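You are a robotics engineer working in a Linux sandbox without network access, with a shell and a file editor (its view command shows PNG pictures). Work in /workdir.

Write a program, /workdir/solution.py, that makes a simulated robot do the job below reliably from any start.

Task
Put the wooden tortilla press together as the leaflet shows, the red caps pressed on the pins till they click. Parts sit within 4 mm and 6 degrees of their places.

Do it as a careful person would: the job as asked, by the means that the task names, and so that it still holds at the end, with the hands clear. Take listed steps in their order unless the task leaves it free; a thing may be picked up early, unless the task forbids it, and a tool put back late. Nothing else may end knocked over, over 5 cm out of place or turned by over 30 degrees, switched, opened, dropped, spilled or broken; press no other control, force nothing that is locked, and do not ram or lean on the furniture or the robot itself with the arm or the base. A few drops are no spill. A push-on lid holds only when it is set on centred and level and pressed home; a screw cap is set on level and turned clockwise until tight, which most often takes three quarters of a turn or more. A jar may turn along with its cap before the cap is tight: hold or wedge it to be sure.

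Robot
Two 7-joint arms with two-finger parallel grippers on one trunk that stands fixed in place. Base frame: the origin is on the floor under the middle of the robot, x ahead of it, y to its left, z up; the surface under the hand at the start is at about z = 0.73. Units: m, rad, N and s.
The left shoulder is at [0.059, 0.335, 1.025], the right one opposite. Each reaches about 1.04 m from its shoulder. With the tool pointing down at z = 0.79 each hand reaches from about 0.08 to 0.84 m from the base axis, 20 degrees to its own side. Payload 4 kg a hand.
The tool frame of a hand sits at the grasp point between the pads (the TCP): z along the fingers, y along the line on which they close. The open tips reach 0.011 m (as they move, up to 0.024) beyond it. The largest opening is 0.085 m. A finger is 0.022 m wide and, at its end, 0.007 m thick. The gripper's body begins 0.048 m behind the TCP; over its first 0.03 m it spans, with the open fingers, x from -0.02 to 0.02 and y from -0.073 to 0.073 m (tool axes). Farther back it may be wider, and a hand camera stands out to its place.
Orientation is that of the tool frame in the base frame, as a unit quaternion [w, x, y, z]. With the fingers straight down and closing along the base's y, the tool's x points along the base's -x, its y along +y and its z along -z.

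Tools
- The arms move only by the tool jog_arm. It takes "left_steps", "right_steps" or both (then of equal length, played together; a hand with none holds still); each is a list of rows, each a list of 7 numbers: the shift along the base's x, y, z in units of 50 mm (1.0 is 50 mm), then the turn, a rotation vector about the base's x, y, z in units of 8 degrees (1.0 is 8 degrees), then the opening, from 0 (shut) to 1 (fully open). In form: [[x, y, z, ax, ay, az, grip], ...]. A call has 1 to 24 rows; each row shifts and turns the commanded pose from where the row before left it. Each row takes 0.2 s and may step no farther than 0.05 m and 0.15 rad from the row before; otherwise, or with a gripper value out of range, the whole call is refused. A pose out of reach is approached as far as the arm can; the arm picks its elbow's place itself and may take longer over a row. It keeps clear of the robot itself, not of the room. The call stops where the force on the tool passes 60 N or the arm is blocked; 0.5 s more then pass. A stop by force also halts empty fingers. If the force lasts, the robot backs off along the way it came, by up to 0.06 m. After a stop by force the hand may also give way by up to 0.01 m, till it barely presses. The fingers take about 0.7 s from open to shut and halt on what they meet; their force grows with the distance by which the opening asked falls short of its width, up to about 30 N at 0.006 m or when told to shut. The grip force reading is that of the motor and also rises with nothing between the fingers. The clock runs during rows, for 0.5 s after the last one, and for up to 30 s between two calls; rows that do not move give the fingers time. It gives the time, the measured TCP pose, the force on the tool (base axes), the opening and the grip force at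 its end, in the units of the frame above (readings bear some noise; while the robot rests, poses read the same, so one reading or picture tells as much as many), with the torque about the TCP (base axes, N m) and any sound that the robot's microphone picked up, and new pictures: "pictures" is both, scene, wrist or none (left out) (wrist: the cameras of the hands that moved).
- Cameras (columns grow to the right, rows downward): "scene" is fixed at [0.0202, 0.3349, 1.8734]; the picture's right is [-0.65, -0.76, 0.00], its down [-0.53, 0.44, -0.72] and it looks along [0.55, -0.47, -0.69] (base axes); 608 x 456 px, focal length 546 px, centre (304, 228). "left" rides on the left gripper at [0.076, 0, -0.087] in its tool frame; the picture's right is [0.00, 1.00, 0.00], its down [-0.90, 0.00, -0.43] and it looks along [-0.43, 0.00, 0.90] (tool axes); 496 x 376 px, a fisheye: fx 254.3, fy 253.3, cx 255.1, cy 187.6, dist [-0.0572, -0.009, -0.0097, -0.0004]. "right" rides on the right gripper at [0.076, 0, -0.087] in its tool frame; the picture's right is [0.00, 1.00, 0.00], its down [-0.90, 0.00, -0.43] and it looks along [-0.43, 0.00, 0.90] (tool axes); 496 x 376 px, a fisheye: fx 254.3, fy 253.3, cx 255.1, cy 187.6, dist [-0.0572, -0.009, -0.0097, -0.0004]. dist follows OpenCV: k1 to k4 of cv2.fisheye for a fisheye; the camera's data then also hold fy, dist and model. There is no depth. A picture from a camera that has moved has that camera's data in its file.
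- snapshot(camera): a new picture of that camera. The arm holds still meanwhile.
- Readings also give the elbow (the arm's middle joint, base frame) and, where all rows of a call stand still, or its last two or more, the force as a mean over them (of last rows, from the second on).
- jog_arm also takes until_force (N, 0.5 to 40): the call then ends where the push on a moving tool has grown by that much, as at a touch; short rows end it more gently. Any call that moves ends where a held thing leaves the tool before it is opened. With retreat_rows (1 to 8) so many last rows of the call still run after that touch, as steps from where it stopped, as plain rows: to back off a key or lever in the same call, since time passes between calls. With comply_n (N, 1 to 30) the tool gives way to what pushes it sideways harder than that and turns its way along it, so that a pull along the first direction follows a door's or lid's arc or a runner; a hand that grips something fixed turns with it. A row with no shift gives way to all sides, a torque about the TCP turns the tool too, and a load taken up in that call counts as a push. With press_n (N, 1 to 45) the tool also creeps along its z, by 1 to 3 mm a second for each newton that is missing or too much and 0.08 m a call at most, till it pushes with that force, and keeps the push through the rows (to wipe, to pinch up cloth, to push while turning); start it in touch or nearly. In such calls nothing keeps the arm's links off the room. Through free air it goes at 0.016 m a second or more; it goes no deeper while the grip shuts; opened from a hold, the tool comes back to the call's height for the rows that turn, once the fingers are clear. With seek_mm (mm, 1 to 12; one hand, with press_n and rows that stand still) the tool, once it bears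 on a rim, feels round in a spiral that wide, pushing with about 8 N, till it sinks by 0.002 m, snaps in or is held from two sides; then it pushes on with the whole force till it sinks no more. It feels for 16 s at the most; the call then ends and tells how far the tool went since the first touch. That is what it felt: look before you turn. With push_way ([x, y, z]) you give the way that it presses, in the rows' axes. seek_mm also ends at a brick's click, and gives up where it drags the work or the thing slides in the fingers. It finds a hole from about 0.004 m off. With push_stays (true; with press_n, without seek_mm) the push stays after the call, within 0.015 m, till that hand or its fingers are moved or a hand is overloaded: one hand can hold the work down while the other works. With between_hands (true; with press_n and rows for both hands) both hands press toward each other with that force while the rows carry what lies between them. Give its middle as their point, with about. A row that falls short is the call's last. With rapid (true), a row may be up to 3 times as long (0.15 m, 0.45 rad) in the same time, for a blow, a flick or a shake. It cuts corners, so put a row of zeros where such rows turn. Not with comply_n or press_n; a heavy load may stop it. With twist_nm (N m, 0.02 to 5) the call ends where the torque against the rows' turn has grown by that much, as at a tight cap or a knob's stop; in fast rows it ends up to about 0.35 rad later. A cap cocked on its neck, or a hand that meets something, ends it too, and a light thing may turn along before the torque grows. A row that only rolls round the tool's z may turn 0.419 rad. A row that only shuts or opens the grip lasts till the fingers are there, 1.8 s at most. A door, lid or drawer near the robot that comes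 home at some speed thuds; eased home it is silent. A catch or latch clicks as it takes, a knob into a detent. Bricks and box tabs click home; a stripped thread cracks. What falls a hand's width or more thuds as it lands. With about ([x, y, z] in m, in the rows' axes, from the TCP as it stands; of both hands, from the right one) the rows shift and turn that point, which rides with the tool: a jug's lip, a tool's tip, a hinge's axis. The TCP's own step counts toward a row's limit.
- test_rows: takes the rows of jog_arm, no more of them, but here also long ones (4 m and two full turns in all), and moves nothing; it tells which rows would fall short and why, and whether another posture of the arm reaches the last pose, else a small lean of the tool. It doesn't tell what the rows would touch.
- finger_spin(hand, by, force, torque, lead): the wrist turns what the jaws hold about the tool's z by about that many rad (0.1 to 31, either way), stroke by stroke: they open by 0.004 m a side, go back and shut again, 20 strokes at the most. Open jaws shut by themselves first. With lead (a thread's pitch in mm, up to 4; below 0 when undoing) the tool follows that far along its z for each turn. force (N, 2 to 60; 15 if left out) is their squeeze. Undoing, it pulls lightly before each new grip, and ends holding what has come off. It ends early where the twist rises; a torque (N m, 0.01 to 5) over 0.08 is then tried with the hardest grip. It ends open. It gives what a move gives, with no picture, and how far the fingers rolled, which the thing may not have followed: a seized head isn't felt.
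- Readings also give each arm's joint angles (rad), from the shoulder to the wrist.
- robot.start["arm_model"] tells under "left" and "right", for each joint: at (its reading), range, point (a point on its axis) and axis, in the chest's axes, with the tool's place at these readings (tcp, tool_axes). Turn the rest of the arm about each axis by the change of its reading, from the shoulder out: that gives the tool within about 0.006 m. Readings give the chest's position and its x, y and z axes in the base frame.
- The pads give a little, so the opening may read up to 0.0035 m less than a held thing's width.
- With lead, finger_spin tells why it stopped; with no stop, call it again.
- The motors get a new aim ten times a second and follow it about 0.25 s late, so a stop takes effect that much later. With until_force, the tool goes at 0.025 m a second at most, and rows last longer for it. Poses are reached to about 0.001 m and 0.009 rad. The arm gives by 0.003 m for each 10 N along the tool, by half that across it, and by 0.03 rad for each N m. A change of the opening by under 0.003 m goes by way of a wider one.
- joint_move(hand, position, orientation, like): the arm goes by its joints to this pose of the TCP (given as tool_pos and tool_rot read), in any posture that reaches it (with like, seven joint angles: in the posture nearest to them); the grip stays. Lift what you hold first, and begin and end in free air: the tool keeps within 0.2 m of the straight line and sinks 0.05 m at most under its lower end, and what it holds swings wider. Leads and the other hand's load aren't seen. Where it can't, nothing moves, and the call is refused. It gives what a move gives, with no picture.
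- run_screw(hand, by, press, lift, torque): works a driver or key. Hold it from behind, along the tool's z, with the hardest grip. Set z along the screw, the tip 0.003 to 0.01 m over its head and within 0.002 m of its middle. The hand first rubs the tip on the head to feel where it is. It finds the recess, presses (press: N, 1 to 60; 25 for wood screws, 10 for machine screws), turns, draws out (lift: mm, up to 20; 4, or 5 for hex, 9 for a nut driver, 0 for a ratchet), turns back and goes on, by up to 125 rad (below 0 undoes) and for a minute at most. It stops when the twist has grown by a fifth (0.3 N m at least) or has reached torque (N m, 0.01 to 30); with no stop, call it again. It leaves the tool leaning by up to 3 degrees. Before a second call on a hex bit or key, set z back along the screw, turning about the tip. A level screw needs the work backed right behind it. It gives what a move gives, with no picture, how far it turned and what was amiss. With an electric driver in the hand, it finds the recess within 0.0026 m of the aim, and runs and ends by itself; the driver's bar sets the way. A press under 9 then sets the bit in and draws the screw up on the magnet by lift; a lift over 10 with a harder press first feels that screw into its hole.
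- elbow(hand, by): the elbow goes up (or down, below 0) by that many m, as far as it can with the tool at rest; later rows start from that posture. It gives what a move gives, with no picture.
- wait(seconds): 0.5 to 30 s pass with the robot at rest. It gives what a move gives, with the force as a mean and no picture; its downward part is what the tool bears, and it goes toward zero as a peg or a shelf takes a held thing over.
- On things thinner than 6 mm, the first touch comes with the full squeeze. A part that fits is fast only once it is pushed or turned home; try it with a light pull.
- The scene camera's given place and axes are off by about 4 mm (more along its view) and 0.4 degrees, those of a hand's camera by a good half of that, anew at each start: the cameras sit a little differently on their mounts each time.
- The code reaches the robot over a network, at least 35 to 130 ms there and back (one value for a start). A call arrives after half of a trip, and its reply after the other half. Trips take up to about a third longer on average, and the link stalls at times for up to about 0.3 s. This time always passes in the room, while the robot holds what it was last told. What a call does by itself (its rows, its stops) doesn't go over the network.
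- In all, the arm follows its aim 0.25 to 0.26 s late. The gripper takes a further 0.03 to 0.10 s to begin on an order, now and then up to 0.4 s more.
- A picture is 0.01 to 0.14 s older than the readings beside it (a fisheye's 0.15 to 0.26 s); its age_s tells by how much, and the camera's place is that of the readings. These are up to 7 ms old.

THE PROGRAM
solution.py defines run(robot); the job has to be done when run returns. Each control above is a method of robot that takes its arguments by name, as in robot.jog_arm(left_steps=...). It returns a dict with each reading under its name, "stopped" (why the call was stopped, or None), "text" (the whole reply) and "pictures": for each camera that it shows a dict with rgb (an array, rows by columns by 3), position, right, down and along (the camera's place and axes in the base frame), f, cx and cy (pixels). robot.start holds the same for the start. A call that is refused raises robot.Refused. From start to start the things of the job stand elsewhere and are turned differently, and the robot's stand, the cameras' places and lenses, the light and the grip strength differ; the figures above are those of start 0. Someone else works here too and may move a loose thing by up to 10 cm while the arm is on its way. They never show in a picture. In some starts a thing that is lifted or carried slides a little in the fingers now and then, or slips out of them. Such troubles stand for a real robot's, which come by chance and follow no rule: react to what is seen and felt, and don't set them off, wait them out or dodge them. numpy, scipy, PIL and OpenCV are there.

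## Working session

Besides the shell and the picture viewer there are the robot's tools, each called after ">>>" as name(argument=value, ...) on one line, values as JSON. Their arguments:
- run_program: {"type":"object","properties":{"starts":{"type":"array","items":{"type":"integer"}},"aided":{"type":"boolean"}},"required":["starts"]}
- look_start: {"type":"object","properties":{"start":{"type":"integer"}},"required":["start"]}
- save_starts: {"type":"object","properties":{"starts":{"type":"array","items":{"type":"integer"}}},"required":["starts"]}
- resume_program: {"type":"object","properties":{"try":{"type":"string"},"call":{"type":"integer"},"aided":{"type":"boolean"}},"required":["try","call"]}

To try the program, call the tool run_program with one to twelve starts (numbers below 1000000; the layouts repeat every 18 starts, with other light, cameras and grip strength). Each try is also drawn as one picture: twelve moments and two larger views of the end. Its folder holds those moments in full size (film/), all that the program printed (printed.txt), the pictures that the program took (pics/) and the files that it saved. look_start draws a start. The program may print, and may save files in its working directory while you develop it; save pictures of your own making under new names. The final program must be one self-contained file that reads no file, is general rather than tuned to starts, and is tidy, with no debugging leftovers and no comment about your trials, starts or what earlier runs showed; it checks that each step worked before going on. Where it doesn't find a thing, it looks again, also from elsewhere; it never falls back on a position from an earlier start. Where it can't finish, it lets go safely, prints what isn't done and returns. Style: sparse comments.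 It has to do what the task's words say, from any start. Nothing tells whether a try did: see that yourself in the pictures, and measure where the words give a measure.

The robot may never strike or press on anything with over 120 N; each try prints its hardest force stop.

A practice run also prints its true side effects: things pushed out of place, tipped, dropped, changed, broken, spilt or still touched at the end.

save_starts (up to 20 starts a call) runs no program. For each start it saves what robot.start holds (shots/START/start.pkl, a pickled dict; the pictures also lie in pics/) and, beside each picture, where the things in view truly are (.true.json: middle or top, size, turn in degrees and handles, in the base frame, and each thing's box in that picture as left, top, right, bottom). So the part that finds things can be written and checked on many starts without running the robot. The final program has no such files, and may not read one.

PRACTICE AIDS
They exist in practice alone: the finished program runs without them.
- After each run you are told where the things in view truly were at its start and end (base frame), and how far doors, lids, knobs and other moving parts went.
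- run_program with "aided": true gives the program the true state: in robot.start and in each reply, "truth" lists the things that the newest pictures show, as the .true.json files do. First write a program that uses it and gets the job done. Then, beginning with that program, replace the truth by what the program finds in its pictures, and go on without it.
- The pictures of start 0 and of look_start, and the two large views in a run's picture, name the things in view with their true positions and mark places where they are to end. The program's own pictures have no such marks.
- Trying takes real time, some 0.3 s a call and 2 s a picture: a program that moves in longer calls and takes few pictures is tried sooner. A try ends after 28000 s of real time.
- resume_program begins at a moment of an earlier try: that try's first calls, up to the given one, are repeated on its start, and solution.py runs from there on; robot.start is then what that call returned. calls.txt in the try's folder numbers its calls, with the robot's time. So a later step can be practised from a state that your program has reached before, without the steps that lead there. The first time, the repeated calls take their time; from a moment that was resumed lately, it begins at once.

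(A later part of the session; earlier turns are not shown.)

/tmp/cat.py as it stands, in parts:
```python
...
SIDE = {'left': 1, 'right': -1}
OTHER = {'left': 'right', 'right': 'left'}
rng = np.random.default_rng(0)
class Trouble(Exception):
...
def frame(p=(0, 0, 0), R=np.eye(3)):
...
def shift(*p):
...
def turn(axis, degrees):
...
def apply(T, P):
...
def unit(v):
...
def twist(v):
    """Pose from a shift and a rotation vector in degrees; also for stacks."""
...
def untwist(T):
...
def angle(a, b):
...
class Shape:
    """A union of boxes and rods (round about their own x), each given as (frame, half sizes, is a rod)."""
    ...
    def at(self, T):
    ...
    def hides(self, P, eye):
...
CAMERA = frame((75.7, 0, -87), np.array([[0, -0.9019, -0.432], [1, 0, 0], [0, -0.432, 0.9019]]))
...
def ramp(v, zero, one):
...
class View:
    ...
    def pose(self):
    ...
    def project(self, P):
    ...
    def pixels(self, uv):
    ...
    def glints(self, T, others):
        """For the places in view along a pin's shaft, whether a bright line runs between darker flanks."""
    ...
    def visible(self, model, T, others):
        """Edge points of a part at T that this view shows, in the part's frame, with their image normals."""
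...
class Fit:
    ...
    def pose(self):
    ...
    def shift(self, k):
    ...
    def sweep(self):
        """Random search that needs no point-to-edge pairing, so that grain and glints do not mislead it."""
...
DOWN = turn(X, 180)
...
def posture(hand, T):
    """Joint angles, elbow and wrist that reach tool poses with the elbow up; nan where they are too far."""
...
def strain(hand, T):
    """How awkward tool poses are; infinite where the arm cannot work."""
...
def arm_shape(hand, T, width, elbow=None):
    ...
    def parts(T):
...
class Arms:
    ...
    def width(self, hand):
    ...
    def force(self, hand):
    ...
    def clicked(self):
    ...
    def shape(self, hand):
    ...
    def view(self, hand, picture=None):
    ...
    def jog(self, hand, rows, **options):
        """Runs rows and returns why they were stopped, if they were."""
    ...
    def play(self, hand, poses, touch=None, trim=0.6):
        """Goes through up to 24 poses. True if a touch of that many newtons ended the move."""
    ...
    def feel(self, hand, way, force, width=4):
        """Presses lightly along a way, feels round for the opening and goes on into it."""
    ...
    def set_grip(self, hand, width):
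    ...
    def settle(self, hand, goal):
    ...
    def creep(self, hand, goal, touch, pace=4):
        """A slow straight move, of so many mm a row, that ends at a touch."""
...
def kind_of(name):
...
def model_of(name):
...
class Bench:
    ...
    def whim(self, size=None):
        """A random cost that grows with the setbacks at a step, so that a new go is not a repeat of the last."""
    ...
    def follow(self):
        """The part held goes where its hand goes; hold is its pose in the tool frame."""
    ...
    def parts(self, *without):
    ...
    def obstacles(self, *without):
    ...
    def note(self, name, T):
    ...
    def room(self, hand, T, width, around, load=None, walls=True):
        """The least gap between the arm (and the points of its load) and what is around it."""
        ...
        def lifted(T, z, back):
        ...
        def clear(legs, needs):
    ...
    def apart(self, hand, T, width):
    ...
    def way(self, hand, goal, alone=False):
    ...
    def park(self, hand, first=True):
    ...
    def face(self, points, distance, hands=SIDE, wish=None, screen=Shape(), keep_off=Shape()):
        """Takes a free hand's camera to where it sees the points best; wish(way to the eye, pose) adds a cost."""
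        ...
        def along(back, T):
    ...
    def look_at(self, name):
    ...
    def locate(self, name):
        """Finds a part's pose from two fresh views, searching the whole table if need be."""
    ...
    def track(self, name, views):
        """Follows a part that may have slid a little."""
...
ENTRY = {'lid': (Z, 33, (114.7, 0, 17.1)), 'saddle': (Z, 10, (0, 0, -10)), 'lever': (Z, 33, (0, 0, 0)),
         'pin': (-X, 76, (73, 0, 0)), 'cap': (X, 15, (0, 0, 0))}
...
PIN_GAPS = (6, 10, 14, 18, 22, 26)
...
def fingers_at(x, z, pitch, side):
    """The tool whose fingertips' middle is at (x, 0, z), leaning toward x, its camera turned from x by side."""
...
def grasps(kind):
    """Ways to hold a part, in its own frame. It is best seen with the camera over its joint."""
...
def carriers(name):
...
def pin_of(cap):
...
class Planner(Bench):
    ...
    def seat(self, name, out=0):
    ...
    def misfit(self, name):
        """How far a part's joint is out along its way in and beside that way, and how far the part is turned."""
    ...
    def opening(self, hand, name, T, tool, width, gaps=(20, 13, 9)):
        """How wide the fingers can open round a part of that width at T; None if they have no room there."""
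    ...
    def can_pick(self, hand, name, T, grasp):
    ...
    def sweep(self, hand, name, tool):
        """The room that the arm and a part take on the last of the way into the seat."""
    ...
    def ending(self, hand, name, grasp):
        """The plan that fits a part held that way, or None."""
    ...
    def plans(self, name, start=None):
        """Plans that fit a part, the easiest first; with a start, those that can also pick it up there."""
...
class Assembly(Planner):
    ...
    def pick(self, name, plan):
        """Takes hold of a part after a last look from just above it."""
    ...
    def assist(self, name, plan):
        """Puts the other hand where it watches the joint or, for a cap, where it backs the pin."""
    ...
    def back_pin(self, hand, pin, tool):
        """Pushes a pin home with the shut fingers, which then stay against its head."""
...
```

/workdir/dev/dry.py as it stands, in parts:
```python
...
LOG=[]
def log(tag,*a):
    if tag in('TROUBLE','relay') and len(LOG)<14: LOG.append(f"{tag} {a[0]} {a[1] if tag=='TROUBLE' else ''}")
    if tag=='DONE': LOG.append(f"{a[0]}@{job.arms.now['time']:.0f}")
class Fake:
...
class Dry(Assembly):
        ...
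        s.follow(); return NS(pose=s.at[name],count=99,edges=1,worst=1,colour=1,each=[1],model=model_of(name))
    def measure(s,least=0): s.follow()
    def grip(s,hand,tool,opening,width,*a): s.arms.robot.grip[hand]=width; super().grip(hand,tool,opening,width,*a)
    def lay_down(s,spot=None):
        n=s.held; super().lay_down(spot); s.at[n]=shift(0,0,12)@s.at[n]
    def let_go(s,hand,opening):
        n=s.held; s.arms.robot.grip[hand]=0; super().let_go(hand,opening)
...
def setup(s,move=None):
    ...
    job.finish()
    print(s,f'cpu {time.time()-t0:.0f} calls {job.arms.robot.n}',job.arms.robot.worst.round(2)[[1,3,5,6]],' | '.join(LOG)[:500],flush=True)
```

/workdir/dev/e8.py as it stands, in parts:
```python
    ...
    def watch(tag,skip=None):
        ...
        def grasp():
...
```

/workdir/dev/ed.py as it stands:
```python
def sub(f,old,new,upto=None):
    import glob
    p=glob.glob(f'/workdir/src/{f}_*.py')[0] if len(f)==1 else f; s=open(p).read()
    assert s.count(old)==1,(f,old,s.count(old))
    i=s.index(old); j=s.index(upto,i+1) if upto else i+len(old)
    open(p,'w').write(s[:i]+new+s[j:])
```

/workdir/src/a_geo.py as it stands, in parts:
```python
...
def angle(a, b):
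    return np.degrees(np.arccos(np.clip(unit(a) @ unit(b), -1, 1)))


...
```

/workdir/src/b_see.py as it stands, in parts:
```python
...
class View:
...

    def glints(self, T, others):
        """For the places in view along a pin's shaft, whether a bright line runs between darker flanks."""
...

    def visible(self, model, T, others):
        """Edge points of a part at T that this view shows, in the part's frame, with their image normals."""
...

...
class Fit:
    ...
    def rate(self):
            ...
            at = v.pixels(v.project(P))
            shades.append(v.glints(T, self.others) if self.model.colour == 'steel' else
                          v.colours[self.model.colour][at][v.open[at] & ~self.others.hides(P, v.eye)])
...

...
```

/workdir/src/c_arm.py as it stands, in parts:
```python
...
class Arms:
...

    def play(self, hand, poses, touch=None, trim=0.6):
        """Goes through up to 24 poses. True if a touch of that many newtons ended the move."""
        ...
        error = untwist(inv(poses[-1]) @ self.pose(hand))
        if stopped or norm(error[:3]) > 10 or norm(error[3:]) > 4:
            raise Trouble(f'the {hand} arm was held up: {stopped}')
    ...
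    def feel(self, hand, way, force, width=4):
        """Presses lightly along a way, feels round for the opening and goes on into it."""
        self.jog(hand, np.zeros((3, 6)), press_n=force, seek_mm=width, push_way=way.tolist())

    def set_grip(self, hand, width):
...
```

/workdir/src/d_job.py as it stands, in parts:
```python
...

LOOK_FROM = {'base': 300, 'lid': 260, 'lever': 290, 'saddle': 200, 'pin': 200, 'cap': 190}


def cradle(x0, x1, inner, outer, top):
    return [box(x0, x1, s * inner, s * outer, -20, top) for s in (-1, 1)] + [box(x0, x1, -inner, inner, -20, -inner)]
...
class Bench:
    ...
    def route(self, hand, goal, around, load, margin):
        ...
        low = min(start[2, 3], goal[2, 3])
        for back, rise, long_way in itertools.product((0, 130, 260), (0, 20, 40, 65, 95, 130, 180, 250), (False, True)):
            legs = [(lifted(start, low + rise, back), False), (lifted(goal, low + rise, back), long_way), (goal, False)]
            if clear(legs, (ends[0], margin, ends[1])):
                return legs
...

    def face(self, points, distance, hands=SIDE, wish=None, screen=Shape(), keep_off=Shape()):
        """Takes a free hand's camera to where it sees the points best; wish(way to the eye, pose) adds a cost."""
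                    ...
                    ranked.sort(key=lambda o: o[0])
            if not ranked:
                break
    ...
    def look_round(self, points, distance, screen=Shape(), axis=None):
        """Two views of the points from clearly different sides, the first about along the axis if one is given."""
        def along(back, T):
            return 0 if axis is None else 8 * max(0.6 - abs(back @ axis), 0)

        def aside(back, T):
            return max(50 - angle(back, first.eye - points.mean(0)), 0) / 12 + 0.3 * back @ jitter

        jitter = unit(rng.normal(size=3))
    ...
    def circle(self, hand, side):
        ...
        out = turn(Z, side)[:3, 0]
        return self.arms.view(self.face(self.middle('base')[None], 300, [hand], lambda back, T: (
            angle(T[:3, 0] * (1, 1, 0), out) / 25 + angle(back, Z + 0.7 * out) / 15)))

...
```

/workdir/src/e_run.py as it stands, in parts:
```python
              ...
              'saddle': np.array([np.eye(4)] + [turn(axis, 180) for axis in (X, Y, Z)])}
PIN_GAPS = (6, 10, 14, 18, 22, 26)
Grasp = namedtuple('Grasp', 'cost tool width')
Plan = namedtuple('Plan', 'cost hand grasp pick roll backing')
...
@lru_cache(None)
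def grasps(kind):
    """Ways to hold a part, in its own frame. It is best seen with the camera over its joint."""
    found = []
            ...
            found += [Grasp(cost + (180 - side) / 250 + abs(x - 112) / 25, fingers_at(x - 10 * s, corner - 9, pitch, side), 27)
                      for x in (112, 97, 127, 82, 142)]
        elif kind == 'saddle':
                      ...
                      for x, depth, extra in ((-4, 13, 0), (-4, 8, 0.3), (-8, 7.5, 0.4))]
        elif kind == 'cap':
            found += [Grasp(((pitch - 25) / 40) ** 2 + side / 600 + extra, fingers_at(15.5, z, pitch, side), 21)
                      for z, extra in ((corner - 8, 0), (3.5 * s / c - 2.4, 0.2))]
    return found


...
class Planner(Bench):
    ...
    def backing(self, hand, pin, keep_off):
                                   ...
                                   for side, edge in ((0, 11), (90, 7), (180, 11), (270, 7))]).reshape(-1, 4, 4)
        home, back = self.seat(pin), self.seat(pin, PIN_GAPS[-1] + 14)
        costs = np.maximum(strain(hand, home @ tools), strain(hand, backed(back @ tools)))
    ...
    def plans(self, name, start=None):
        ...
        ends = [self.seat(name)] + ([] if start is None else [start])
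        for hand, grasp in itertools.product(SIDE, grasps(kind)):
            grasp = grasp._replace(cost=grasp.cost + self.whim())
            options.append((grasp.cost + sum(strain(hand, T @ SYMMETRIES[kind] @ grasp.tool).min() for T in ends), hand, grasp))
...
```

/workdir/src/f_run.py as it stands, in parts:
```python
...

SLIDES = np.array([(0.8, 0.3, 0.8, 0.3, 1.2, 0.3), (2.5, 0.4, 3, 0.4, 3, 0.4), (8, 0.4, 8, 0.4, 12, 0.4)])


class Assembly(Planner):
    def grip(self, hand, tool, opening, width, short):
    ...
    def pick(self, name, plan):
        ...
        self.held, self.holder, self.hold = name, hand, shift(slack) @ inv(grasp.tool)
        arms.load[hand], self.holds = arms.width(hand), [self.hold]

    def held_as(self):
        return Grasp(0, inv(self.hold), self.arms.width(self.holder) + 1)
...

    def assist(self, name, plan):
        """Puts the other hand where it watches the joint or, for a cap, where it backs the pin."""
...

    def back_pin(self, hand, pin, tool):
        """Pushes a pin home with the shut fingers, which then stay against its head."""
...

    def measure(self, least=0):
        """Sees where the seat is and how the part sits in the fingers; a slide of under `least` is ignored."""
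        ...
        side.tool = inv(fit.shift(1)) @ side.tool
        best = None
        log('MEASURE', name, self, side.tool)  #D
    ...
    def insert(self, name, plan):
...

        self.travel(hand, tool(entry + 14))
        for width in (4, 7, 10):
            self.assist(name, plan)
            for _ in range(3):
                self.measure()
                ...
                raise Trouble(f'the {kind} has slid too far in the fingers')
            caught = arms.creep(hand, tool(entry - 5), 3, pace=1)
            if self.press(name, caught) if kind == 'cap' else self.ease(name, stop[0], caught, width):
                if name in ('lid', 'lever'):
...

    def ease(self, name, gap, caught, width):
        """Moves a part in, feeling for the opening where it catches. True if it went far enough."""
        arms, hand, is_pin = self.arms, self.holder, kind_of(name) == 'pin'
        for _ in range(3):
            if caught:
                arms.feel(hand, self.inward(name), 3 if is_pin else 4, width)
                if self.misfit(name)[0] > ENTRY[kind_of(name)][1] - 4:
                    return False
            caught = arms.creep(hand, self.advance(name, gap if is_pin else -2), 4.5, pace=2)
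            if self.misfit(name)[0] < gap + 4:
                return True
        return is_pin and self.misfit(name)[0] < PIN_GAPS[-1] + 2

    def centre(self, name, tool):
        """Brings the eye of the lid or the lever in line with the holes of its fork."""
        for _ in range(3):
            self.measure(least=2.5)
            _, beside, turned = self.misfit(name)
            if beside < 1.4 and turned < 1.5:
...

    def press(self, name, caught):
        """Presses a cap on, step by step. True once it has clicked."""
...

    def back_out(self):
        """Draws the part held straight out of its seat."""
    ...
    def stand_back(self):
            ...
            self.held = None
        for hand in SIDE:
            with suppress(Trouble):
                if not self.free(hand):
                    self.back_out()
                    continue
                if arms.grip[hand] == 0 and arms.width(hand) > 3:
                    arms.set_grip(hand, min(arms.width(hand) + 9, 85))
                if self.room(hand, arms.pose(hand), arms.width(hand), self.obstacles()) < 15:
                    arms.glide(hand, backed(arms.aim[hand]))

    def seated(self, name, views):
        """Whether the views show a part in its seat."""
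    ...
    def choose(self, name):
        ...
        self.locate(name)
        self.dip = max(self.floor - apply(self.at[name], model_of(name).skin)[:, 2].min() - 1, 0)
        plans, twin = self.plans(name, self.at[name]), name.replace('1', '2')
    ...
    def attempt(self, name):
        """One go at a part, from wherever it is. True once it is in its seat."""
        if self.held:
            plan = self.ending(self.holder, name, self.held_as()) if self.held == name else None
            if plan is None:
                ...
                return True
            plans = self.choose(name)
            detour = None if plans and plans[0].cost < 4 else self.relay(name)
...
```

```bash
cd /workdir; cat > dev/wi.py <<'E'
# what-if: a dry job in the state of a recorded call
exec(open('/workdir/dev/dry.py').read().split("if __name__")[0])
def state(run,call):
    R=records(run); i=call
    while 'left_tool_pos' not in R[i][2]: i-=1
    st=dict(decode(R[0][2])); A=Dry(Fake(st)); now=dict(R[i][2]); A.arms.robot=Fake(now); A.arms.now=now
    A.arms.aim={h:A.arms.pose(h) for h in SIDE}; A.arms.grip={h:A.arms.width(h) for h in SIDE}
    S=[f for f in fits(run) if f[1]<=call][-1][3]
    for k,v in S.items(): setattr(A,k,v)
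    if A.held: h=A.holder; A.arms.robot.grip[h]=A.arms.load[h]=A.arms.width(h); A.arms.grip[h]=0
    A.follow(); return A
E
python - <<'E'
exec(open('/workdir/dev/wi.py').read())
job=state('017_start109',226); h=job.holder
print(job.held,h,[untwist(job.arms.pose(k)@DOWN).round() for k in SIDE],job.apart(h,job.arms.pose(h),22))
tv=job.travel
def travel(hand,goal,first=True):
    print('travel',hand,untwist(goal@DOWN).round(),'way',job.way(hand,goal) is not None,'alone',job.way(hand,goal,True) is not None, 'room',job.room(hand,job.arms.aim[hand],job.arms.width(hand),job.obstacles(job.held)),job.room(hand,goal,job.arms.width(hand),job.obstacles(job.held)),posture(hand,goal)[0].round(2),posture(hand,job.arms.aim[hand])[0].round(2)); tv(hand,goal,first)
job.travel=travel
try: job.lay_down()
except Trouble as e: print(e)
E
```

```text
cap 1 right [array([ 402.,  186.,  845.,   26.,   24., -176.]), array([574., 198., 812.,  10.,   8.,  -2.])] 59.88425461793682
travel right [592. 226. 789.  30.  10.   3.] way False alone False room 11.188635461377839 6.805827928786501 [0.6  1.31 0.   0.51 0.57 1.22 0.38] [ 0.7   1.4  -0.    0.12  0.23  1.61  0.75]
the right hand has no clear way
```

```bash
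cd /workdir; cp -r src /tmp/src_017; mkdir -p dev/old; cp -r src dev/old/src_017; python - <<'E'
exec(open('/workdir/dev/ed.py').read())
sub('a','''    return np.degrees(np.arccos(np.clip(unit(a) @ unit(b), -1, 1)))''','''    return np.degrees(np.arccos(np.clip((unit(a) * unit(b)).sum(-1), -1, 1)))''')
sub('c','''        """Presses lightly along a way, feels round for the opening and goes on into it."""
        self.jog(hand, np.zeros((3, 6)), press_n=force, seek_mm=width, push_way=way.tolist())
''','''        """Presses lightly along a way and feels round for the opening. True if it went on into it."""
        start = self.pose(hand)
        self.jog(hand, np.zeros((3, 6)), press_n=force, seek_mm=width, push_way=way.tolist())
        return (self.pose(hand) - start)[:3, 3] @ way > 5
''')
sub('d','''    def face(self, points''','''    def face(self, points, distance, hands=SIDE, wish=None, screen=Shape(), keep_off=Shape(), sights=SIGHTS[:1]):
        """Takes a free hand's camera to where it sees the points best; wish(ways to the eye, poses) adds costs."""
        leans = [np.zeros(3)] + [a * turn(Z, b)[:3, 0] for a in (18, 36, 52) for b in range(0, 360, 45)]
        turns = np.array([twist(np.r_[0, 0, 0, lean]) @ turn(Z, a) @ DOWN for lean in leans for a in range(0, 360, 30)])
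        options = []
        for hand, farther, sight in itertools.product(filter(self.free, hands), (1, 1.3, 1.7), sights):
            poses, backs = turns.copy(), -turns[:, :3, :3] @ sight
            poses[:, :3, 3] = points.mean(0) + farther * distance * backs - turns[:, :3, :3] @ CAMERA[:3, 3]
            roll = np.abs(posture(hand, poses)[0][:, 6] - self.arms.roll(hand))
            costs = (0.5 * strain(hand, poses) + 0.25 * roll + 3 * (farther - 1) + self.whim(len(poses))
                     + norm(poses[:, :3, 3] - self.arms.aim[hand][:3, 3], axis=1) / 600 + (wish(backs, poses) if wish else 0))
            options += [(c, hand, T) for c, T in zip(costs, poses) if c < np.inf]
        options.sort(key=lambda o: -o[0])
        around, ranked = self.obstacles() + keep_off + (self.arms.shape(self.holder) if self.held else Shape()), []
        for _ in range(12):
            while options and not (ranked and ranked[0][0] < options[-1][0]):
                cost, hand, T = options.pop()
                if self.room(hand, T, self.arms.width(hand), around) > 28:
                    ranked.append((cost + 6 * screen.hides(points, apply(T, CAMERA[:3, 3])).mean(), hand, T))
                    ranked.sort(key=lambda o: o[0])
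''',upto='            if not ranked:')
sub('d','''        def along(back, T):
            return 0 if axis is None else 8 * max(0.6 - abs(back @ axis), 0)

        def aside(back, T):
            return max(50 - angle(back, first.eye - points.mean(0)), 0) / 12 + 0.3 * back @ jitter
''','''        def along(backs, _):
            return 0 if axis is None else 8 * np.maximum(0.6 - np.abs(backs @ axis), 0)

        def aside(backs, _):
            return np.maximum(50 - angle(backs, first.eye - points.mean(0)), 0) / 12 + 0.3 * backs @ jitter
''')
sub('d','''lambda back, T: (
            angle(T[:3, 0] * (1, 1, 0), out) / 25 + angle(back, Z + 0.7 * out) / 15)))''','''lambda backs, poses: (
            angle(poses[:, :3, 0] * (1, 1, 0), out) / 25 + angle(backs, Z + 0.7 * out) / 15)))''')
sub('d',''''pin': 200, 'cap': 190}
''',''''pin': 200, 'cap': 190}
# Lines of sight in the tool frame: just over the fingers, and toward the picture's sides and top.
SIGHTS = unit(np.array([(0, -0.2, 1), (-0.75, -0.15, 1), (0.75, -0.15, 1), (0, -0.55, 1)])) @ CAMERA[:3, :3].T
''')
sub('f','''    def assist(self''','''    def watch(self, name, plan):
        """Puts the other hand where it sees the joint from the side on which the part can slide in the fingers."""
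        helper, (_, entry, joint), model = OTHER[plan.hand], ENTRY[kind_of(name)], model_of(name)
        T = self.seat(name, entry + 10)
        points = apply(T, model.filling[np.argsort(norm(model.filling - joint, axis=1))[:20]])
        tool = T @ plan.roll @ plan.grasp.tool
        keep_off = self.sweep(plan.hand, name, plan.roll @ plan.grasp.tool)
        if not self.held:
            keep_off += arm_shape(plan.hand, self.at[name] @ plan.pick @ plan.grasp.tool, 45)
        if self.arms.grip[helper]:
            self.arms.set_grip(helper, 0)
        with suppress(NoWay):
            self.face(points, 190, [helper], lambda backs, _: 7 * np.maximum(0.75 - np.abs(backs @ tool[:3, 1]), 0),
                      self.parts(name) + arm_shape(plan.hand, tool, plan.grasp.width), keep_off, SIGHTS)

''',upto='    def back_pin')
sub('f','''        self.travel(hand, tool(entry + 14))
        for width in (4, 7, 10):
            self.assist(name, plan)''','''        self.travel(hand, tool(entry + 14))
        for width in (4, 7, 10):
            self.watch(name, plan)''')
sub('f','''            self.assist(name, plan)
            self.pick(name, plan)''','''            self.watch(name, plan)
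            self.pick(name, plan)''')
sub('f','''            caught = arms.creep(hand, tool(entry - 5), 3, pace=1)''','''            if kind == 'cap':
                self.back_pin(OTHER[hand], pin_of(name), plan.backing)
                self.track('base', [arms.view(hand)])
                arms.settle(hand, tool(entry + 6))
            caught = arms.creep(hand, tool(entry - 5), 3, pace=1)''')
sub('dev/dry.py','''    def measure(s,least=0): s.follow()''','''    def measure(s,least=0):
        s.follow(); n=s.held; k=kind_of(n); m=model_of(n)
        if least or (LOG and LOG[-1].startswith('<')): return
        P=apply(s.at[n],m.filling[np.argsort(norm(m.filling-ENTRY[k][2],axis=1))[:20]]); eye=apply(s.arms.pose(OTHER[s.holder]),CAMERA[:3,3]); w=eye-P.mean(0); y=s.arms.pose(s.holder)[:3,1]
        LOG.append(f"<{norm(w):.0f} {angle(w*np.sign(w@y),y):.0f} {(s.parts(n)+s.arms.shape(s.holder)).hides(P,eye).mean():.1f}>")''')
sub('dev/dry.py',"' | '.join(LOG)","' '.join(LOG)")
sub('dev/dry.py',"len(LOG)<14","len(LOG)<24")
E
export OMP_NUM_THREADS=1; (python dev/dry.py 0 2 4 > /tmp/d1.txt 2>&1 &) ; python dev/dry.py 1 3 5 > /tmp/d2.txt 2>&1; sleep 20; cat /tmp/d1.txt /tmp/d2.txt
```

```text
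0 cpu 40 calls 185 [1.26 2.14 1.64 2.92] survey@52 <188 30 0.0> lid@99 <245 46 0.3> pin 1@168 <192 53 0.0> cap 1@230 <247 41 0.5> saddle@276 <188 31 0.0> lever@321 <192 33 0.1> pin 2@380 <190 41 0.1> cap 2@458
2 cpu 54 calls 185 [1.2  2.08 1.91 2.74] survey@45 <188 25 0.0> lid@92 <250 57 0.1> pin 1@155 <248 49 0.1> cap 1@214 <245 50 0.5> saddle@274 <188 41 0.0> lever@338 <190 28 0.2> pin 2@399 <191 51 0.0> cap 2@477
4 cpu 37 calls 195 [1.29 2.38 1.85 2.83] survey@77 <189 14 0.0> lid@131 <189 33 0.3> pin 1@190 <191 47 0.0> cap 1@253 <190 30 0.3> saddle@310 <188 32 0.0> lever@360 <192 50 0.1> pin 2@422 <249 42 0.1> cap 2@496
1 cpu 54 calls 214 [1.19 2.46 1.75 2.88] survey@46 <189 22 0.0> lid@110 <248 40 0.1> pin 1@179 <192 29 0.1> cap 1@277 <190 65 0.1> saddle@334 <187 40 0.0> lever@408 <248 38 0.1> pin 2@481 <249 30 0.0> cap 2@555
3 cpu 49 calls 203 [1.28 2.02 1.6  2.89] survey@46 <190 31 0.0> lid@100 <325 46 0.1> pin 1@189 <192 49 0.0> cap 1@256 <188 38 0.5> saddle@311 <188 38 0.0> lever@384 <188 42 0.3> pin 2@446 <191 39 0.0> cap 2@520
5 cpu 57 calls 248 [1.25 2.3  1.83 2.92] survey@45 <188 25 0.0> lid@96 <249 50 0.1> pin 1@172 <192 57 0.0> cap 1@237 <188 38 0.6> saddle@288 <188 38 0.0> lever@342 <188 39 0.3> pin 2@404 <191 22 0.0> TROUBLE cap 2 the left hand has no clear way <191 22 0.0> TROUBLE cap 2 the left hand has no clear way <190 16 0.0> cap 2@636
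```

```bash
cd /workdir; python - <<'E'
exec(open('/workdir/dev/ed.py').read())
sub('d','''        for back, rise, long_way in itertools.product((0, 130, 260)''','''        for stray, back, rise, long_way in itertools.product((0, 45), (0, 130, 260), (0, 20, 40, 65, 95, 130, 180, 250), (False, True)):
            up, down = (lifted(shift(*rng.normal(0, stray, 2), 0) @ T, low + rise, back) for T in (start, goal))
            legs = [(up, False), (down, long_way), (goal, False)]
''',upto='            if clear(legs, (ends[0], margin')
sub('b','''    def glints(self''','''    def shaft(self, T, others):
        """For the places in view along a pin's shaft, whether a grey strip with a glint or a shade runs there."""
        P = apply(T, np.outer(np.arange(6, 70, 4), X))
        P = P[self.open[self.pixels(self.project(P))] & ~others.hides(P, self.eye)]
        across = unit(np.cross(T[:3, 0], P - self.eye))
        cut = self.features['plain'][self.pixels(self.project(P + np.multiply.outer(np.linspace(-7, 7, 29), across)))]
        light, red = cut[7:-7, :, 0], cut[10:-10, :, 1].mean(0)
        flanks = np.maximum(np.minimum.accumulate(light), np.minimum.accumulate(light[::-1])[::-1])
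        shade = np.minimum(cut[:5, :, 0].max(0), cut[-5:, :, 0].max(0)) / light.mean(0)
        grey = ramp(red / light.mean(0), 0.3, 0.15) * ramp(light.mean(0), 30, 50)
        return np.maximum(ramp((light / flanks).max(0), 1.05, 1.25), ramp(shade, 1.04, 1.15) * grey)

''',upto='    def visible(self')
sub('b','v.glints(T, self.others)','v.shaft(T, self.others)')
sub('e','PIN_GAPS = (6, 10, 14, 18, 22, 26)','PIN_GAPS = (6, 10, 14, 18, 22)')
sub('e','''def grasps(kind):
    """Ways to hold a part, in its own frame. It is best seen with the camera over its joint."""''','''def grasps(kind, anywhere=False):
    """Ways to hold a part, in its own frame; with anywhere, also those that only do for shifting it."""''')
sub('e','''                      for x in (112, 97, 127, 82, 142)]''','''                      for x in (112, 97, 127, 82, 142) + (62, 42, 22, 180, 210, 235) * (anywhere and pitch % 20 == 0)]''')
sub('e','''        for hand, grasp in itertools.product(SIDE, grasps(kind)):
            cost, pick = self.can_pick(hand, name, self.at[name], grasp)''','''        for hand, grasp in itertools.product(SIDE, grasps(kind, True)):
            cost, pick = self.can_pick(hand, name, self.at[name], grasp)''')
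sub('e','fingers_at(15.5, z, pitch, side)','fingers_at(18, z, pitch, side)')
sub('e','self.seat(pin), self.seat(pin, PIN_GAPS[-1] + 14)','self.seat(pin), self.seat(pin, BEHIND_PIN)')
sub('e','''Grasp = namedtuple''','''BEHIND_PIN = 38
Grasp = namedtuple''')
sub('f','''        arms.load[hand], self.holds = arms.width(hand), [self.hold]
''','''        arms.load[hand], self.holds = arms.width(hand), [self.hold]
        self.back_out()
''')
sub('f','''        if self.arms.grip[helper]:
            self.arms.set_grip(helper, 0)
        with suppress(NoWay):''','''        later = None if plan.backing is None else self.seat(pin_of(name)) @ plan.backing

        def wish(backs, poses):
            detour = 0 if later is None else (norm(poses[:, :3, 3] - later[:3, 3], axis=1) / 100
                                              + angle(poses[:, :3, 2], later[:3, 2]) / 30)
            return 7 * np.maximum(0.75 - np.abs(backs @ tool[:3, 1]), 0) + detour

        if self.arms.grip[helper]:
            self.arms.set_grip(helper, 0)
        with suppress(NoWay):
            self.face(points, 190, [helper], wish, self.parts(name) + arm_shape(plan.hand, tool, plan.grasp.width),
                      keep_off, SIGHTS)

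    def back_pin(self, hand, pin, tool):
        """Pushes a pin home with the shut fingers, which then stay against its head."""
        arms, behind, home = self.arms, self.seat(pin, BEHIND_PIN) @ tool, self.seat(pin, 0.5) @ tool
        try:
            self.travel(hand, shift(30 * Z) @ behind)
        except NoWay:
            self.park(self.holder)
            self.travel(hand, shift(30 * Z) @ behind)
        if arms.creep(hand, behind, 6):
            raise Trouble('something is in the way behind the pin')
        if arms.creep(hand, home, 5, pace=2):
            arms.creep(hand, home, 5, pace=2)
        out = (home - arms.pose(hand))[:3, 3] @ self.inward(pin)
        self.at[pin] = self.seat(pin, max(out, 0))
        if out > 8:
            self.joined.discard(pin)
            raise Trouble('the pin is stuck')

''',upto='    def measure(self')
sub('f','''                self.track('base', [arms.view(hand)])
                arms.settle(hand, tool(entry + 6))
''','''                self.travel(hand, tool(entry + 6))
                self.track('base', [arms.view(hand)])
                arms.settle(hand, tool(entry + 6))
''')
sub('f','self.press(name, caught) if','self.press(name, caught, width) if')
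sub('f','''    def ease(self''','''    def ease(self, name, gap, caught, width):
        """Moves a part in, feeling for the opening where it catches. True if it went far enough.
        A pin goes by stages, since one that misses a hole may push the base along unfelt."""
        arms, hand, is_pin = self.arms, self.holder, kind_of(name) == 'pin'
        for goal in (63, 46, gap) if is_pin else (-2,):
            while (out := self.misfit(name)[0]) > max(goal + 2, gap + 4):
                if caught and not arms.feel(hand, self.inward(name), 3 if is_pin else 4, width):
                    return is_pin and out < PIN_GAPS[-1] + 2
                caught = self.misfit(name)[0] > goal and arms.creep(hand, self.advance(name, goal), 4.5, pace=2)
                if not caught:
                    break
            if goal > gap:
                self.track('base', [arms.view(h) for h in SIDE])
                if self.misfit(name)[0] > goal + 6:
                    return False
        return True

''',upto='    def centre(self')
sub('f','''    def press(self''','''    def press(self, name, caught, width):
        """Presses a cap on, step by step. True once it has clicked."""
        arms, hand = self.arms, self.holder
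        rest = arms.force(hand)
        if caught or arms.creep(hand, self.advance(name, -1), 3, pace=1):
            if self.misfit(name)[0] > 3 and not arms.clicked() and not arms.feel(hand, self.inward(name), 3, width):
                if self.misfit(name)[0] > 6:
                    return False
        start = arms.aim[hand]
        for depth in np.arange(1.5, 20, 1.5):
            goal = shift(depth * self.inward(name)) @ start
            if arms.clicked() or norm(arms.force(hand) - rest) > 14:
                break
            with suppress(HeldUp):
                arms.play(hand, [goal], trim=0)
            log('press', self.misfit(name)[0], depth, arms.force(hand), arms.force(OTHER[hand]))  #D
        return arms.clicked()

''',upto='    def back_out(self')
sub('f','''            with suppress(HeldUp):
                arms.play(hand, [goal], trim=0)
''','''            arms.play(hand, [goal], trim=0, lag=20)
''')
sub('c','touch=None, trim=0.6):','touch=None, trim=0.6, lag=10):')
sub('c','norm(error[:3]) > 10 or','norm(error[:3]) > lag or')
sub('f','''    def seated(self''','''    def in_seat(self, name):
        """A pin counts once it is through all three holes; it is judged by its head, which is what shows."""
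        out, beside, turned = self.misfit(name)
        if kind_of(name) == 'pin':
            return -4 < out < PIN_GAPS[-1] + 4 and norm((inv(self.seat(name)) @ self.at[name])[1:3, 3]) < 4.5 and turned < 8
        return abs(out) < 3 and beside < 3 and turned < 5 and (kind_of(name) != 'cap' or self.arms.clicked())

    def seated(self, name, views):
        """Whether the views show a part in its seat."""
        fit = self.fit(name, views)
        if fit.edges < 0.5 or fit.worst < 0.33:
            return False
        for carrier in carriers(name):
            self.track(carrier, views)
        self.note(name, fit.pose)
        return self.in_seat(name)

    def choose(self, name):
        """The plans for a part; of two alike, it takes the other if that is much easier."""
''',upto='        self.dip = max(')
sub('f','''        if self.held:
            plan = self.ending(''','''        if self.held != name and name in self.at and self.misfit(name)[1] < 12 and self.seated(name, self.look_at(name)):
            return True
        if self.held:
            plan = self.ending(self.holder, name, self.held_as()) if self.held == name else None
            if plan is None:
                return self.lay_down()
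        else:
            self.locate(name)
            if self.in_seat(name):
                return True
''',upto='            plans = self.choose(name)')
sub('f','''        for hand in SIDE:
            with suppress(Trouble):
                self.park(hand)
''','''        with suppress(Trouble):
            if self.held:
                height = apply(self.at[self.held], model_of(self.held).skin)[:, 2].min() - self.floor
                self.arms.creep(self.holder, shift(-(height + 14) * Z) @ self.arms.aim[self.holder], 4, pace=2)
                self.let_go(self.holder, self.arms.width(self.holder) + 10)
        for hand in SIDE:
            with suppress(Trouble):
                self.park(hand)
''')
E
grep -n "cost > 1.5 and twin" src/f_run.py
export OMP_NUM_THREADS=1; (python dev/dry.py 0 2 4 6 8 10 12 14 16 > /tmp/d1.txt 2>&1 &) ; timeout 570 python dev/dry.py 5 1 3 7 9 11 13 15 17 > /tmp/d2.txt 2>&1;  cat /tmp/d1.txt /tmp/d2.txt | sed -E 's/survey@[0-9]+//; s/\[.*\]//; s/ (lid|pin .|cap 1|saddle|lever)@[0-9]+//g'
```

```text
262:        if cost > 1.5 and twin != name and twin not in self.joined:
0 cpu 39 calls 188   <188 30 0.0> <245 46 0.3> <192 53 0.0> <246 41 0.5> <188 31 0.0> <192 33 0.1> <191 43 0.0> cap 2@471
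2 cpu 48 calls 183   <188 25 0.0> <250 57 0.1> <248 49 0.0> <245 50 0.5> <188 41 0.0> <190 28 0.2> <191 51 0.0> cap 2@475
4 cpu 34 calls 198   <189 14 0.0> <189 33 0.3> <191 47 0.0> <190 30 0.3> <188 32 0.0> <192 50 0.1> <191 51 0.0> cap 2@517
6 cpu 58 calls 196   <188 24 0.0> <243 90 0.0> <249 60 0.0> <245 38 0.5> <188 38 0.0> <190 37 0.2> <191 51 0.0> cap 2@523
8 cpu 49 calls 202   relay lid  <188 24 0.0> <244 83 0.1> <192 58 0.0> <246 50 0.3> <188 41 0.0> <192 41 0.1> <191 38 0.0> cap 2@510
10 cpu 43 calls 201   <188 24 0.0> <325 40 0.1> <192 51 0.0> <190 65 0.1> <188 36 0.0> <248 40 0.1> <191 38 0.0> cap 2@516
12 cpu 46 calls 192   <188 25 0.0> <247 44 0.3> <249 63 0.0> <189 61 0.0> <188 38 0.0> <249 31 0.1> <191 51 0.0> cap 2@490
14 cpu 57 calls 220   <188 37 0.0> <249 47 0.1> <191 46 0.0> <189 49 0.3> <190 5 0.0> <190 37 0.2> <249 44 0.0> cap 2@593
16 cpu 57 calls 197   <188 24 0.0> <324 56 0.3> <192 63 0.0> <246 50 0.3> <188 41 0.0> <249 41 0.1> <191 38 0.0> cap 2@497
5 cpu 44 calls 183   <188 25 0.0> <249 50 0.1> <192 57 0.0> <188 38 0.6> <188 38 0.0> <188 39 0.3> <191 51 0.0> cap 2@465
1 cpu 49 calls 217   <189 22 0.0> <248 40 0.1> <192 25 0.0> <190 65 0.1> <188 36 0.0> <248 38 0.1> <192 40 0.0> cap 2@567
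3 cpu 40 calls 202   <190 31 0.0> <325 46 0.1> <192 49 0.0> <188 38 0.5> <188 38 0.0> <188 42 0.3> <191 39 0.0> cap 2@522
7 cpu 47 calls 210   <188 25 0.0> <250 67 0.0> <192 54 0.0> <189 51 0.3> <187 40 0.0> <192 43 0.1> <191 39 0.0> cap 2@544
9 cpu 41 calls 196   <188 24 0.0> <243 90 0.0> <192 58 0.0> <189 43 0.1> <188 37 0.0> <192 41 0.1> <191 38 0.0> cap 2@489
11 cpu 47 calls 210   <189 15 0.0> <325 47 0.1> <192 50 0.0> <246 40 0.5> <188 36 0.0> <190 16 0.1> <191 43 0.0> cap 2@523
13 cpu 58 calls 206   <188 25 0.0> <246 44 0.5> <249 54 0.0> <189 50 0.3> TROUBLE lever the left hand has no clear way <189 31 0.0> <192 30 0.1> <191 51 0.0> cap 2@525
15 cpu 49 calls 197   <188 24 0.0> <325 39 0.1> <192 54 0.0> <245 49 0.5> <188 35 0.0> <249 32 0.1> <191 51 0.0> cap 2@521
17 cpu 57 calls 178   <188 24 0.0> <249 44 0.1> <248 52 0.0> <188 48 0.6> <188 40 0.0> <191 18 0.2> <191 50 0.0> cap 2@448
```

```bash
cd /workdir; cat > /tmp/a.py <<'E'
exec(open('/workdir/dev/dry.py').read().split("if __name__")[0])
for s in map(int,sys.argv[1:]):
    job=setup(s); job.at['lid']=job.seat('lid'); job.joined.add('lid'); name='pin 1'
    plan=job.plans(name,job.at[name])[0]; helper=OTHER[plan.hand]; model=model_of(name)
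    T=job.seat(name,86); tool=T@plan.roll@plan.grasp.tool; P=apply(T,np.outer(np.arange(20,73,5),X))
    print(s,plan.hand,untwist(tool@DOWN).round(),'tip',P[-1].round(),job.bounds.round())
    ko=job.sweep(plan.hand,name,plan.roll@plan.grasp.tool); ko2=arm_shape(plan.hand,job.at[name]@plan.pick@plan.grasp.tool,45); screen=job.parts(name)+arm_shape(plan.hand,tool,21)
    leans = [np.zeros(3)] + [a * turn(Z, b)[:3, 0] for a in (18, 36, 52) for b in range(0, 360, 45)]
    turns = np.array([twist(np.r_[0, 0, 0, lean]) @ turn(Z, a) @ DOWN for lean in leans for a in range(0, 360, 30)]); n=np.zeros(6,int); good=[]
    for f,sight in itertools.product((1,1.3,1.7),SIGHTS):
        poses,backs=turns.copy(),-turns[:,:3,:3]@sight; poses[:,:3,3]=P.mean(0)+f*190*backs-turns[:,:3,:3]@CAMERA[:3,3]
        az=np.abs(unit(backs-np.outer(backs@T[:3,0],T[:3,0]))@tool[:3,1])
        for Q,b,a,c in zip(poses,backs,az,strain(helper,poses)):
            if a<.55: continue
            n[0]+=1
            if c==np.inf: continue
            n[1]+=1
            if job.room(helper,Q,0,job.obstacles())<28: continue
            n[2]+=1
            if job.room(helper,Q,0,ko)<28: continue
            n[3]+=1
            if screen.hides(P,apply(Q,CAMERA[:3,3])).mean()>.5: continue
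            n[4]+=1; good.append((f,a.round(2),b.round(1).tolist(),round(float(c),1),job.room(helper,Q,0,ko2)>28))
    print(n,good[:6])
E
python /tmp/a.py 9 6 8 3
```

```text
9 right [812.  66. 803.  27. -12. -87.] tip [818.  -6. 787.] [ 897. -560.  491.]
[1665   97   39   12    1    0] [(1.7, np.float64(0.71), [-0.9, 0.3, 0.3], 1.3, np.True_)]
6 right [763. 140. 803.  27. -12. -87.] tip [769.  68. 787.] [ 848. -487.  565.]
[1665  128   71   18    2    0] [(1.3, np.float64(0.59), [0.2, 0.2, 1.0], 0.8, np.True_), (1.7, np.float64(0.71), [-0.9, 0.3, 0.3], 0.9, np.True_)]
8 right [814.  82. 804.  34.  -4. -84.] tip [821.  12. 787.] [ 907. -543.  528.]
[1665  100   39   15    0    0] []
3 left [816. 234. 804.  -8. -39. -91.] tip [823. 153. 787.] [ 904. -404.  614.]
[1584  106   32   16   14    0] [(1.3, np.float64(0.55), [0.2, -0.7, 0.7], 0.9, np.False_), (1.3, np.float64(0.7), [-0.6, -0.8, 0.3], 1.3, np.False_), (1.7, np.float64(0.63), [-0.8, 0.2, 0.5], 1.3, np.False_), (1.7, np.float64(0.7), [-0.9, 0.1, 0.4], 1.3, np.False_), (1.7, np.float64(0.72), [-0.9, 0.0, 0.4], 1.3, np.False_), (1.7, np.float64(0.7), [-0.9, -0.1, 0.4], 1.3, np.False_)]
```

```bash
cd /workdir; python - <<'E'
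exec(open('/workdir/dev/ed.py').read())
sub('d','''keep_off=Shape(), sights=SIGHTS[:1]):''','''keep_off=Shape(), sights=SIGHTS[:1], hidden=1):''')
sub('d','''                    ranked.append((cost + 6 * screen.hides(points, apply(T, CAMERA[:3, 3])).mean(), hand, T))
                    ranked.sort(key=lambda o: o[0])
''','''                    if (share := screen.hides(points, apply(T, CAMERA[:3, 3])).mean()) <= hidden:
                        ranked = sorted(ranked + [(cost + 6 * share, hand, T)], key=lambda o: o[0])
''')
sub('f','''    def watch(self''','''    def watch(self, name, plan):
        """Puts the other hand where it sees the joint from the side on which the part can slide in the fingers.
        Where no such view of the seat is to be had, it returns a shift at which to show the part instead."""
        hand, helper, (_, entry, joint), model = plan.hand, OTHER[plan.hand], ENTRY[kind_of(name)], model_of(name)
        near_joint = model.filling[np.argsort(norm(model.filling - joint, axis=1))[:20]]
        keep_off = self.sweep(hand, name, plan.roll @ plan.grasp.tool)
        if not self.held:
            keep_off += arm_shape(hand, self.at[name] @ plan.pick @ plan.grasp.tool, 45)
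        later = None if plan.backing is None else self.seat(pin_of(name)) @ plan.backing

        def wish(backs, poses):
            sideways = np.abs(backs @ tool[:3, 1])
            detour = 0 if later is None else (norm(poses[:, :3, 3] - later[:3, 3], axis=1) / 100
                                              + angle(poses[:, :3, 2], later[:3, 2]) / 30)
            return np.where(sideways > 0.4, 7 * np.maximum(0.75 - sideways, 0) + detour, np.inf)

        if self.arms.grip[helper]:
            self.arms.set_grip(helper, 0)
        for aside in (None, shift(-70, 0, 90), shift(-150, 0, 120), shift(-230, 0, 160)):
            T = self.seat(name, entry + 14) if aside is None else aside @ self.seat(name, entry + 14)
            tool = T @ plan.roll @ plan.grasp.tool
            arm, load = arm_shape(hand, tool, plan.grasp.width), apply(inv(tool) @ T, model.skin)
            if aside is None or (strain(hand, tool) < np.inf and self.room(hand, tool, 30, self.obstacles(name), load) > 20):
                with suppress(NoWay):
                    self.face(apply(T, near_joint), 190, [helper], wish, self.parts(name) + arm,
                              keep_off + arm + model.shape.at(T), SIGHTS, 0.6)
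                    return aside
        return None

''',upto='    def back_pin(self')
sub('f','''    def measure(self''','''    def measure(self, least=0, at_seat=True):
        """Sees where the seat is and how the part sits in the fingers; a slide of under `least` is ignored."""
        name, model = self.held, model_of(self.held)
        own, side = views = [self.arms.view(h) for h in (self.holder, OTHER[self.holder])]
        if at_seat:
            fits = [self.track(carrier, views) for carrier in carriers(name)]
            side.tool = inv(fits[-1].shift(1)) @ side.tool
''',upto='        best = None')
sub('f','''        self.travel(hand, tool(entry + 14))
        for width in (4, 7, 10):
            self.watch(name, plan)
''','''        for width in (4, 7, 10):
            if (aside := self.watch(name, plan)) is not None:
                self.travel(hand, aside @ tool(entry + 14))
                self.measure(at_seat=False)
            self.travel(hand, tool(entry + 14))
''')
sub('dev/dry.py','def measure(s,least=0):','def measure(s,least=0,at_seat=True):')
sub('dev/dry.py','''.mean():.1f}>")''','''.mean():.1f}{'' if at_seat else ' SHOW'}>")''')
E
export OMP_NUM_THREADS=1; (python dev/dry.py 6 8 0 2 4 10 12 14 16 > /tmp/d1.txt 2>&1 &) ; timeout 575 python dev/dry.py 9 13 7 5 1 3 11 15 17 > /tmp/d2.txt 2>&1;  cat /tmp/d1.txt /tmp/d2.txt | sed -E 's/survey@[0-9]+//; s/\[.*\]//; s/ (lid|pin .|cap 1|saddle|lever)@[0-9]+//g'
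```

```text
6 cpu 45 calls 189   <190 25 0.0> <323 48 0.6> <247 60 0.0> <247 51 0.5> <190 36 0.0> <247 37 0.2> <190 50 0.0> cap 2@509
8 cpu 39 calls 210   relay lid  <190 25 0.0> <323 43 0.2> <190 58 0.0> <190 29 0.4> <190 41 0.0> <190 40 0.1> <190 38 0.0> cap 2@524
0 cpu 41 calls 187   <190 30 0.0> <247 46 0.3> <190 53 0.0> <247 41 0.5> <190 32 0.0> <190 33 0.1> <190 43 0.0> cap 2@467
2 cpu 65 calls 190   <190 26 0.0> <323 25 0.1 SHOW> <247 49 0.0> <247 50 0.5> <190 42 0.0> <190 28 0.2> <190 51 0.0> cap 2@502
4 cpu 48 calls 200   <190 15 0.0> <190 33 0.3> <190 46 0.0> <190 30 0.3> <190 33 0.0> <190 49 0.1> <190 51 0.0> cap 2@517
10 cpu 62 calls 208   <190 25 0.0> <323 58 0.1 SHOW> <190 50 0.0> <190 65 0.2> <190 15 0.0> <190 55 0.1> <190 38 0.0> cap 2@534
12 cpu 43 calls 189   <190 26 0.0> <190 45 0.4> <247 63 0.0> <247 57 0.0> <247 31 0.0> <190 28 0.3> <190 51 0.0> cap 2@473
14 cpu 91 calls 235   <190 38 0.0> <247 46 0.1> <190 46 0.0> <190 50 0.3> <190 15 0.0> <190 36 0.2> <323 65 0.0> cap 2@633
16 cpu 45 calls 195   <190 25 0.0> <629 59 1.0> <190 62 0.0> <190 40 0.5> <190 41 0.0> <247 40 0.1> <190 38 0.0> cap 2@494
9 cpu 26 calls 201   <190 25 0.0> <323 43 0.2> <190 58 0.0> <191 43 0.1> <190 38 0.0> <190 40 0.1> <190 38 0.0> cap 2@495
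13 cpu 54 calls 193   <190 26 0.0> <247 44 0.5> <247 53 0.0> <247 7 0.5> <247 39 0.0> <190 29 0.1> <190 51 0.0> cap 2@493
7 cpu 58 calls 210   <190 26 0.0> <247 58 0.0 SHOW> <190 53 0.0> <190 51 0.3> <190 41 0.0> <247 43 0.1> <190 38 0.0> cap 2@537
5 cpu 64 calls 189   <190 26 0.0> <323 27 0.1 SHOW> <190 57 0.0> <190 39 0.6> <247 39 0.0> <190 40 0.3> <190 39 0.0> cap 2@493
1 cpu 60 calls 218   <190 22 0.0> <247 39 0.1> <190 27 0.0> <190 65 0.1> <190 41 0.0> <247 37 0.1> <247 43 0.0> cap 2@576
3 cpu 52 calls 195   <190 20 0.0> <323 33 0.1 SHOW> <190 49 0.0> <190 39 0.5> <247 23 0.0> <190 43 0.3> <190 39 0.0> cap 2@506
11 cpu 61 calls 214   <190 16 0.0> <323 63 0.1 SHOW> <190 50 0.0> <247 40 0.5> <190 23 0.0> <190 54 0.1> <247 47 0.0> cap 2@533
15 cpu 49 calls 195   <190 25 0.0> <323 28 0.1 SHOW> <190 54 0.0> <247 59 0.3> <190 36 0.0> <247 32 0.1> <190 50 0.0> cap 2@497
17 cpu 58 calls 200   <190 25 0.0> <247 27 0.1 SHOW> <247 51 0.0> <191 50 0.3> <190 40 0.0> <190 34 0.1> <190 49 0.0> cap 2@528
```

```bash
cd /workdir; python - <<'E'
exec(open('/workdir/dev/ed.py').read())
sub('f','''        for aside in (None, shift(-70''','''        at_seat = self.seat(name, entry + 14)
        pivot = shift(at_seat[:3, 3])
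        for back, up, spin in SHOWS:
            aside = shift(-back, 0, up) @ pivot @ turn(Z, spin) @ inv(pivot)
            T = aside @ at_seat
            tool = T @ plan.roll @ plan.grasp.tool
            arm, load = arm_shape(hand, tool, plan.grasp.width), apply(inv(tool) @ T, model.skin)
            if not up or (strain(hand, tool) < np.inf and self.room(hand, tool, 30, self.obstacles(name), load) > 20):
                with suppress(NoWay):
                    self.face(apply(T, near_joint), 160, [helper], wish, self.parts(name) + arm,
                              keep_off + arm + model.shape.at(T), SIGHTS, 0.6)
                    return aside if up else None
        return None

''',upto='    def back_pin(self')
sub('f','''12, 0.4)])
''','''12, 0.4)])
# Places at which to show a part to the other hand: nearer to the robot than its seat, higher, and turned.
SHOWS = [(0, 0, 0), (70, 90, 0)] + [(back, 130, spin) for back in (120, 220) for spin in (0, 45, -45, 90, -90)]
''')
E
export OMP_NUM_THREADS=1; (python dev/dry.py 6 8 16 2 10  > /tmp/d1.txt 2>&1 &) ; timeout 575 python dev/dry.py 9 3 5 11 15 > /tmp/d2.txt 2>&1; sleep 15; cat /tmp/d1.txt /tmp/d2.txt | sed -E 's/survey@[0-9]+//; s/\[.*\]//; s/ (lid|pin .|cap 1|saddle|lever)@[0-9]+//g'
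```

```text
6 cpu 53 calls 187   <208 36 0.0> <272 43 0.2 SHOW> <208 62 0.0> <208 57 0.3> <439 50 0.0> <208 37 0.2> <208 38 0.0> cap 2@480
8 cpu 59 calls 220   relay lid  <160 16 0.0> <160 45 0.4 SHOW> <272 57 0.0> <208 50 0.3> <500 48 0.0> <160 40 0.1> <208 38 0.0> cap 2@576
16 cpu 56 calls 194   <160 16 0.0> <272 56 0.3> <208 62 0.0> <208 32 0.5> <160 16 0.0> <208 25 0.1> <208 38 0.0> cap 2@493
2 cpu 93 calls 188   <208 26 0.0> <272 25 0.1 SHOW> <208 49 0.0> <208 53 0.3> <160 33 0.0> <208 28 0.2> <208 51 0.0> cap 2@483
10 cpu 91 calls 196   <208 25 0.0> <208 58 0.1 SHOW> <208 50 0.0> <208 52 0.3> <160 22 0.0> <272 26 0.1> <208 38 0.0> cap 2@509
9 cpu 61 calls 200   <708 58 0.3> <272 43 0.2 SHOW> <272 57 0.0> <161 43 0.1> <160 38 0.0> <160 40 0.1> <208 38 0.0> cap 2@493
3 cpu 69 calls 207   <160 18 0.0> <272 33 0.1 SHOW> <208 49 0.0> <208 34 0.5> <272 15 0.0> <160 45 0.3> <208 39 0.0> cap 2@550
5 cpu 70 calls 190   <208 26 0.0> <272 65 0.1 SHOW> <208 57 0.0> <208 34 0.6> <208 15 0.0> <208 20 0.2> <208 39 0.0> cap 2@482
11 cpu 84 calls 225   <208 25 0.0> <272 53 0.0 SHOW> <208 50 0.0> <208 50 0.6> <160 23 0.0> <208 54 0.1> <208 43 0.0> cap 2@563
15 cpu 99 calls 195   <208 36 0.0> <272 28 0.1 SHOW> <208 54 0.0> <208 53 0.3> <160 20 0.0> <160 40 0.3> <208 38 0.0> cap 2@516
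```

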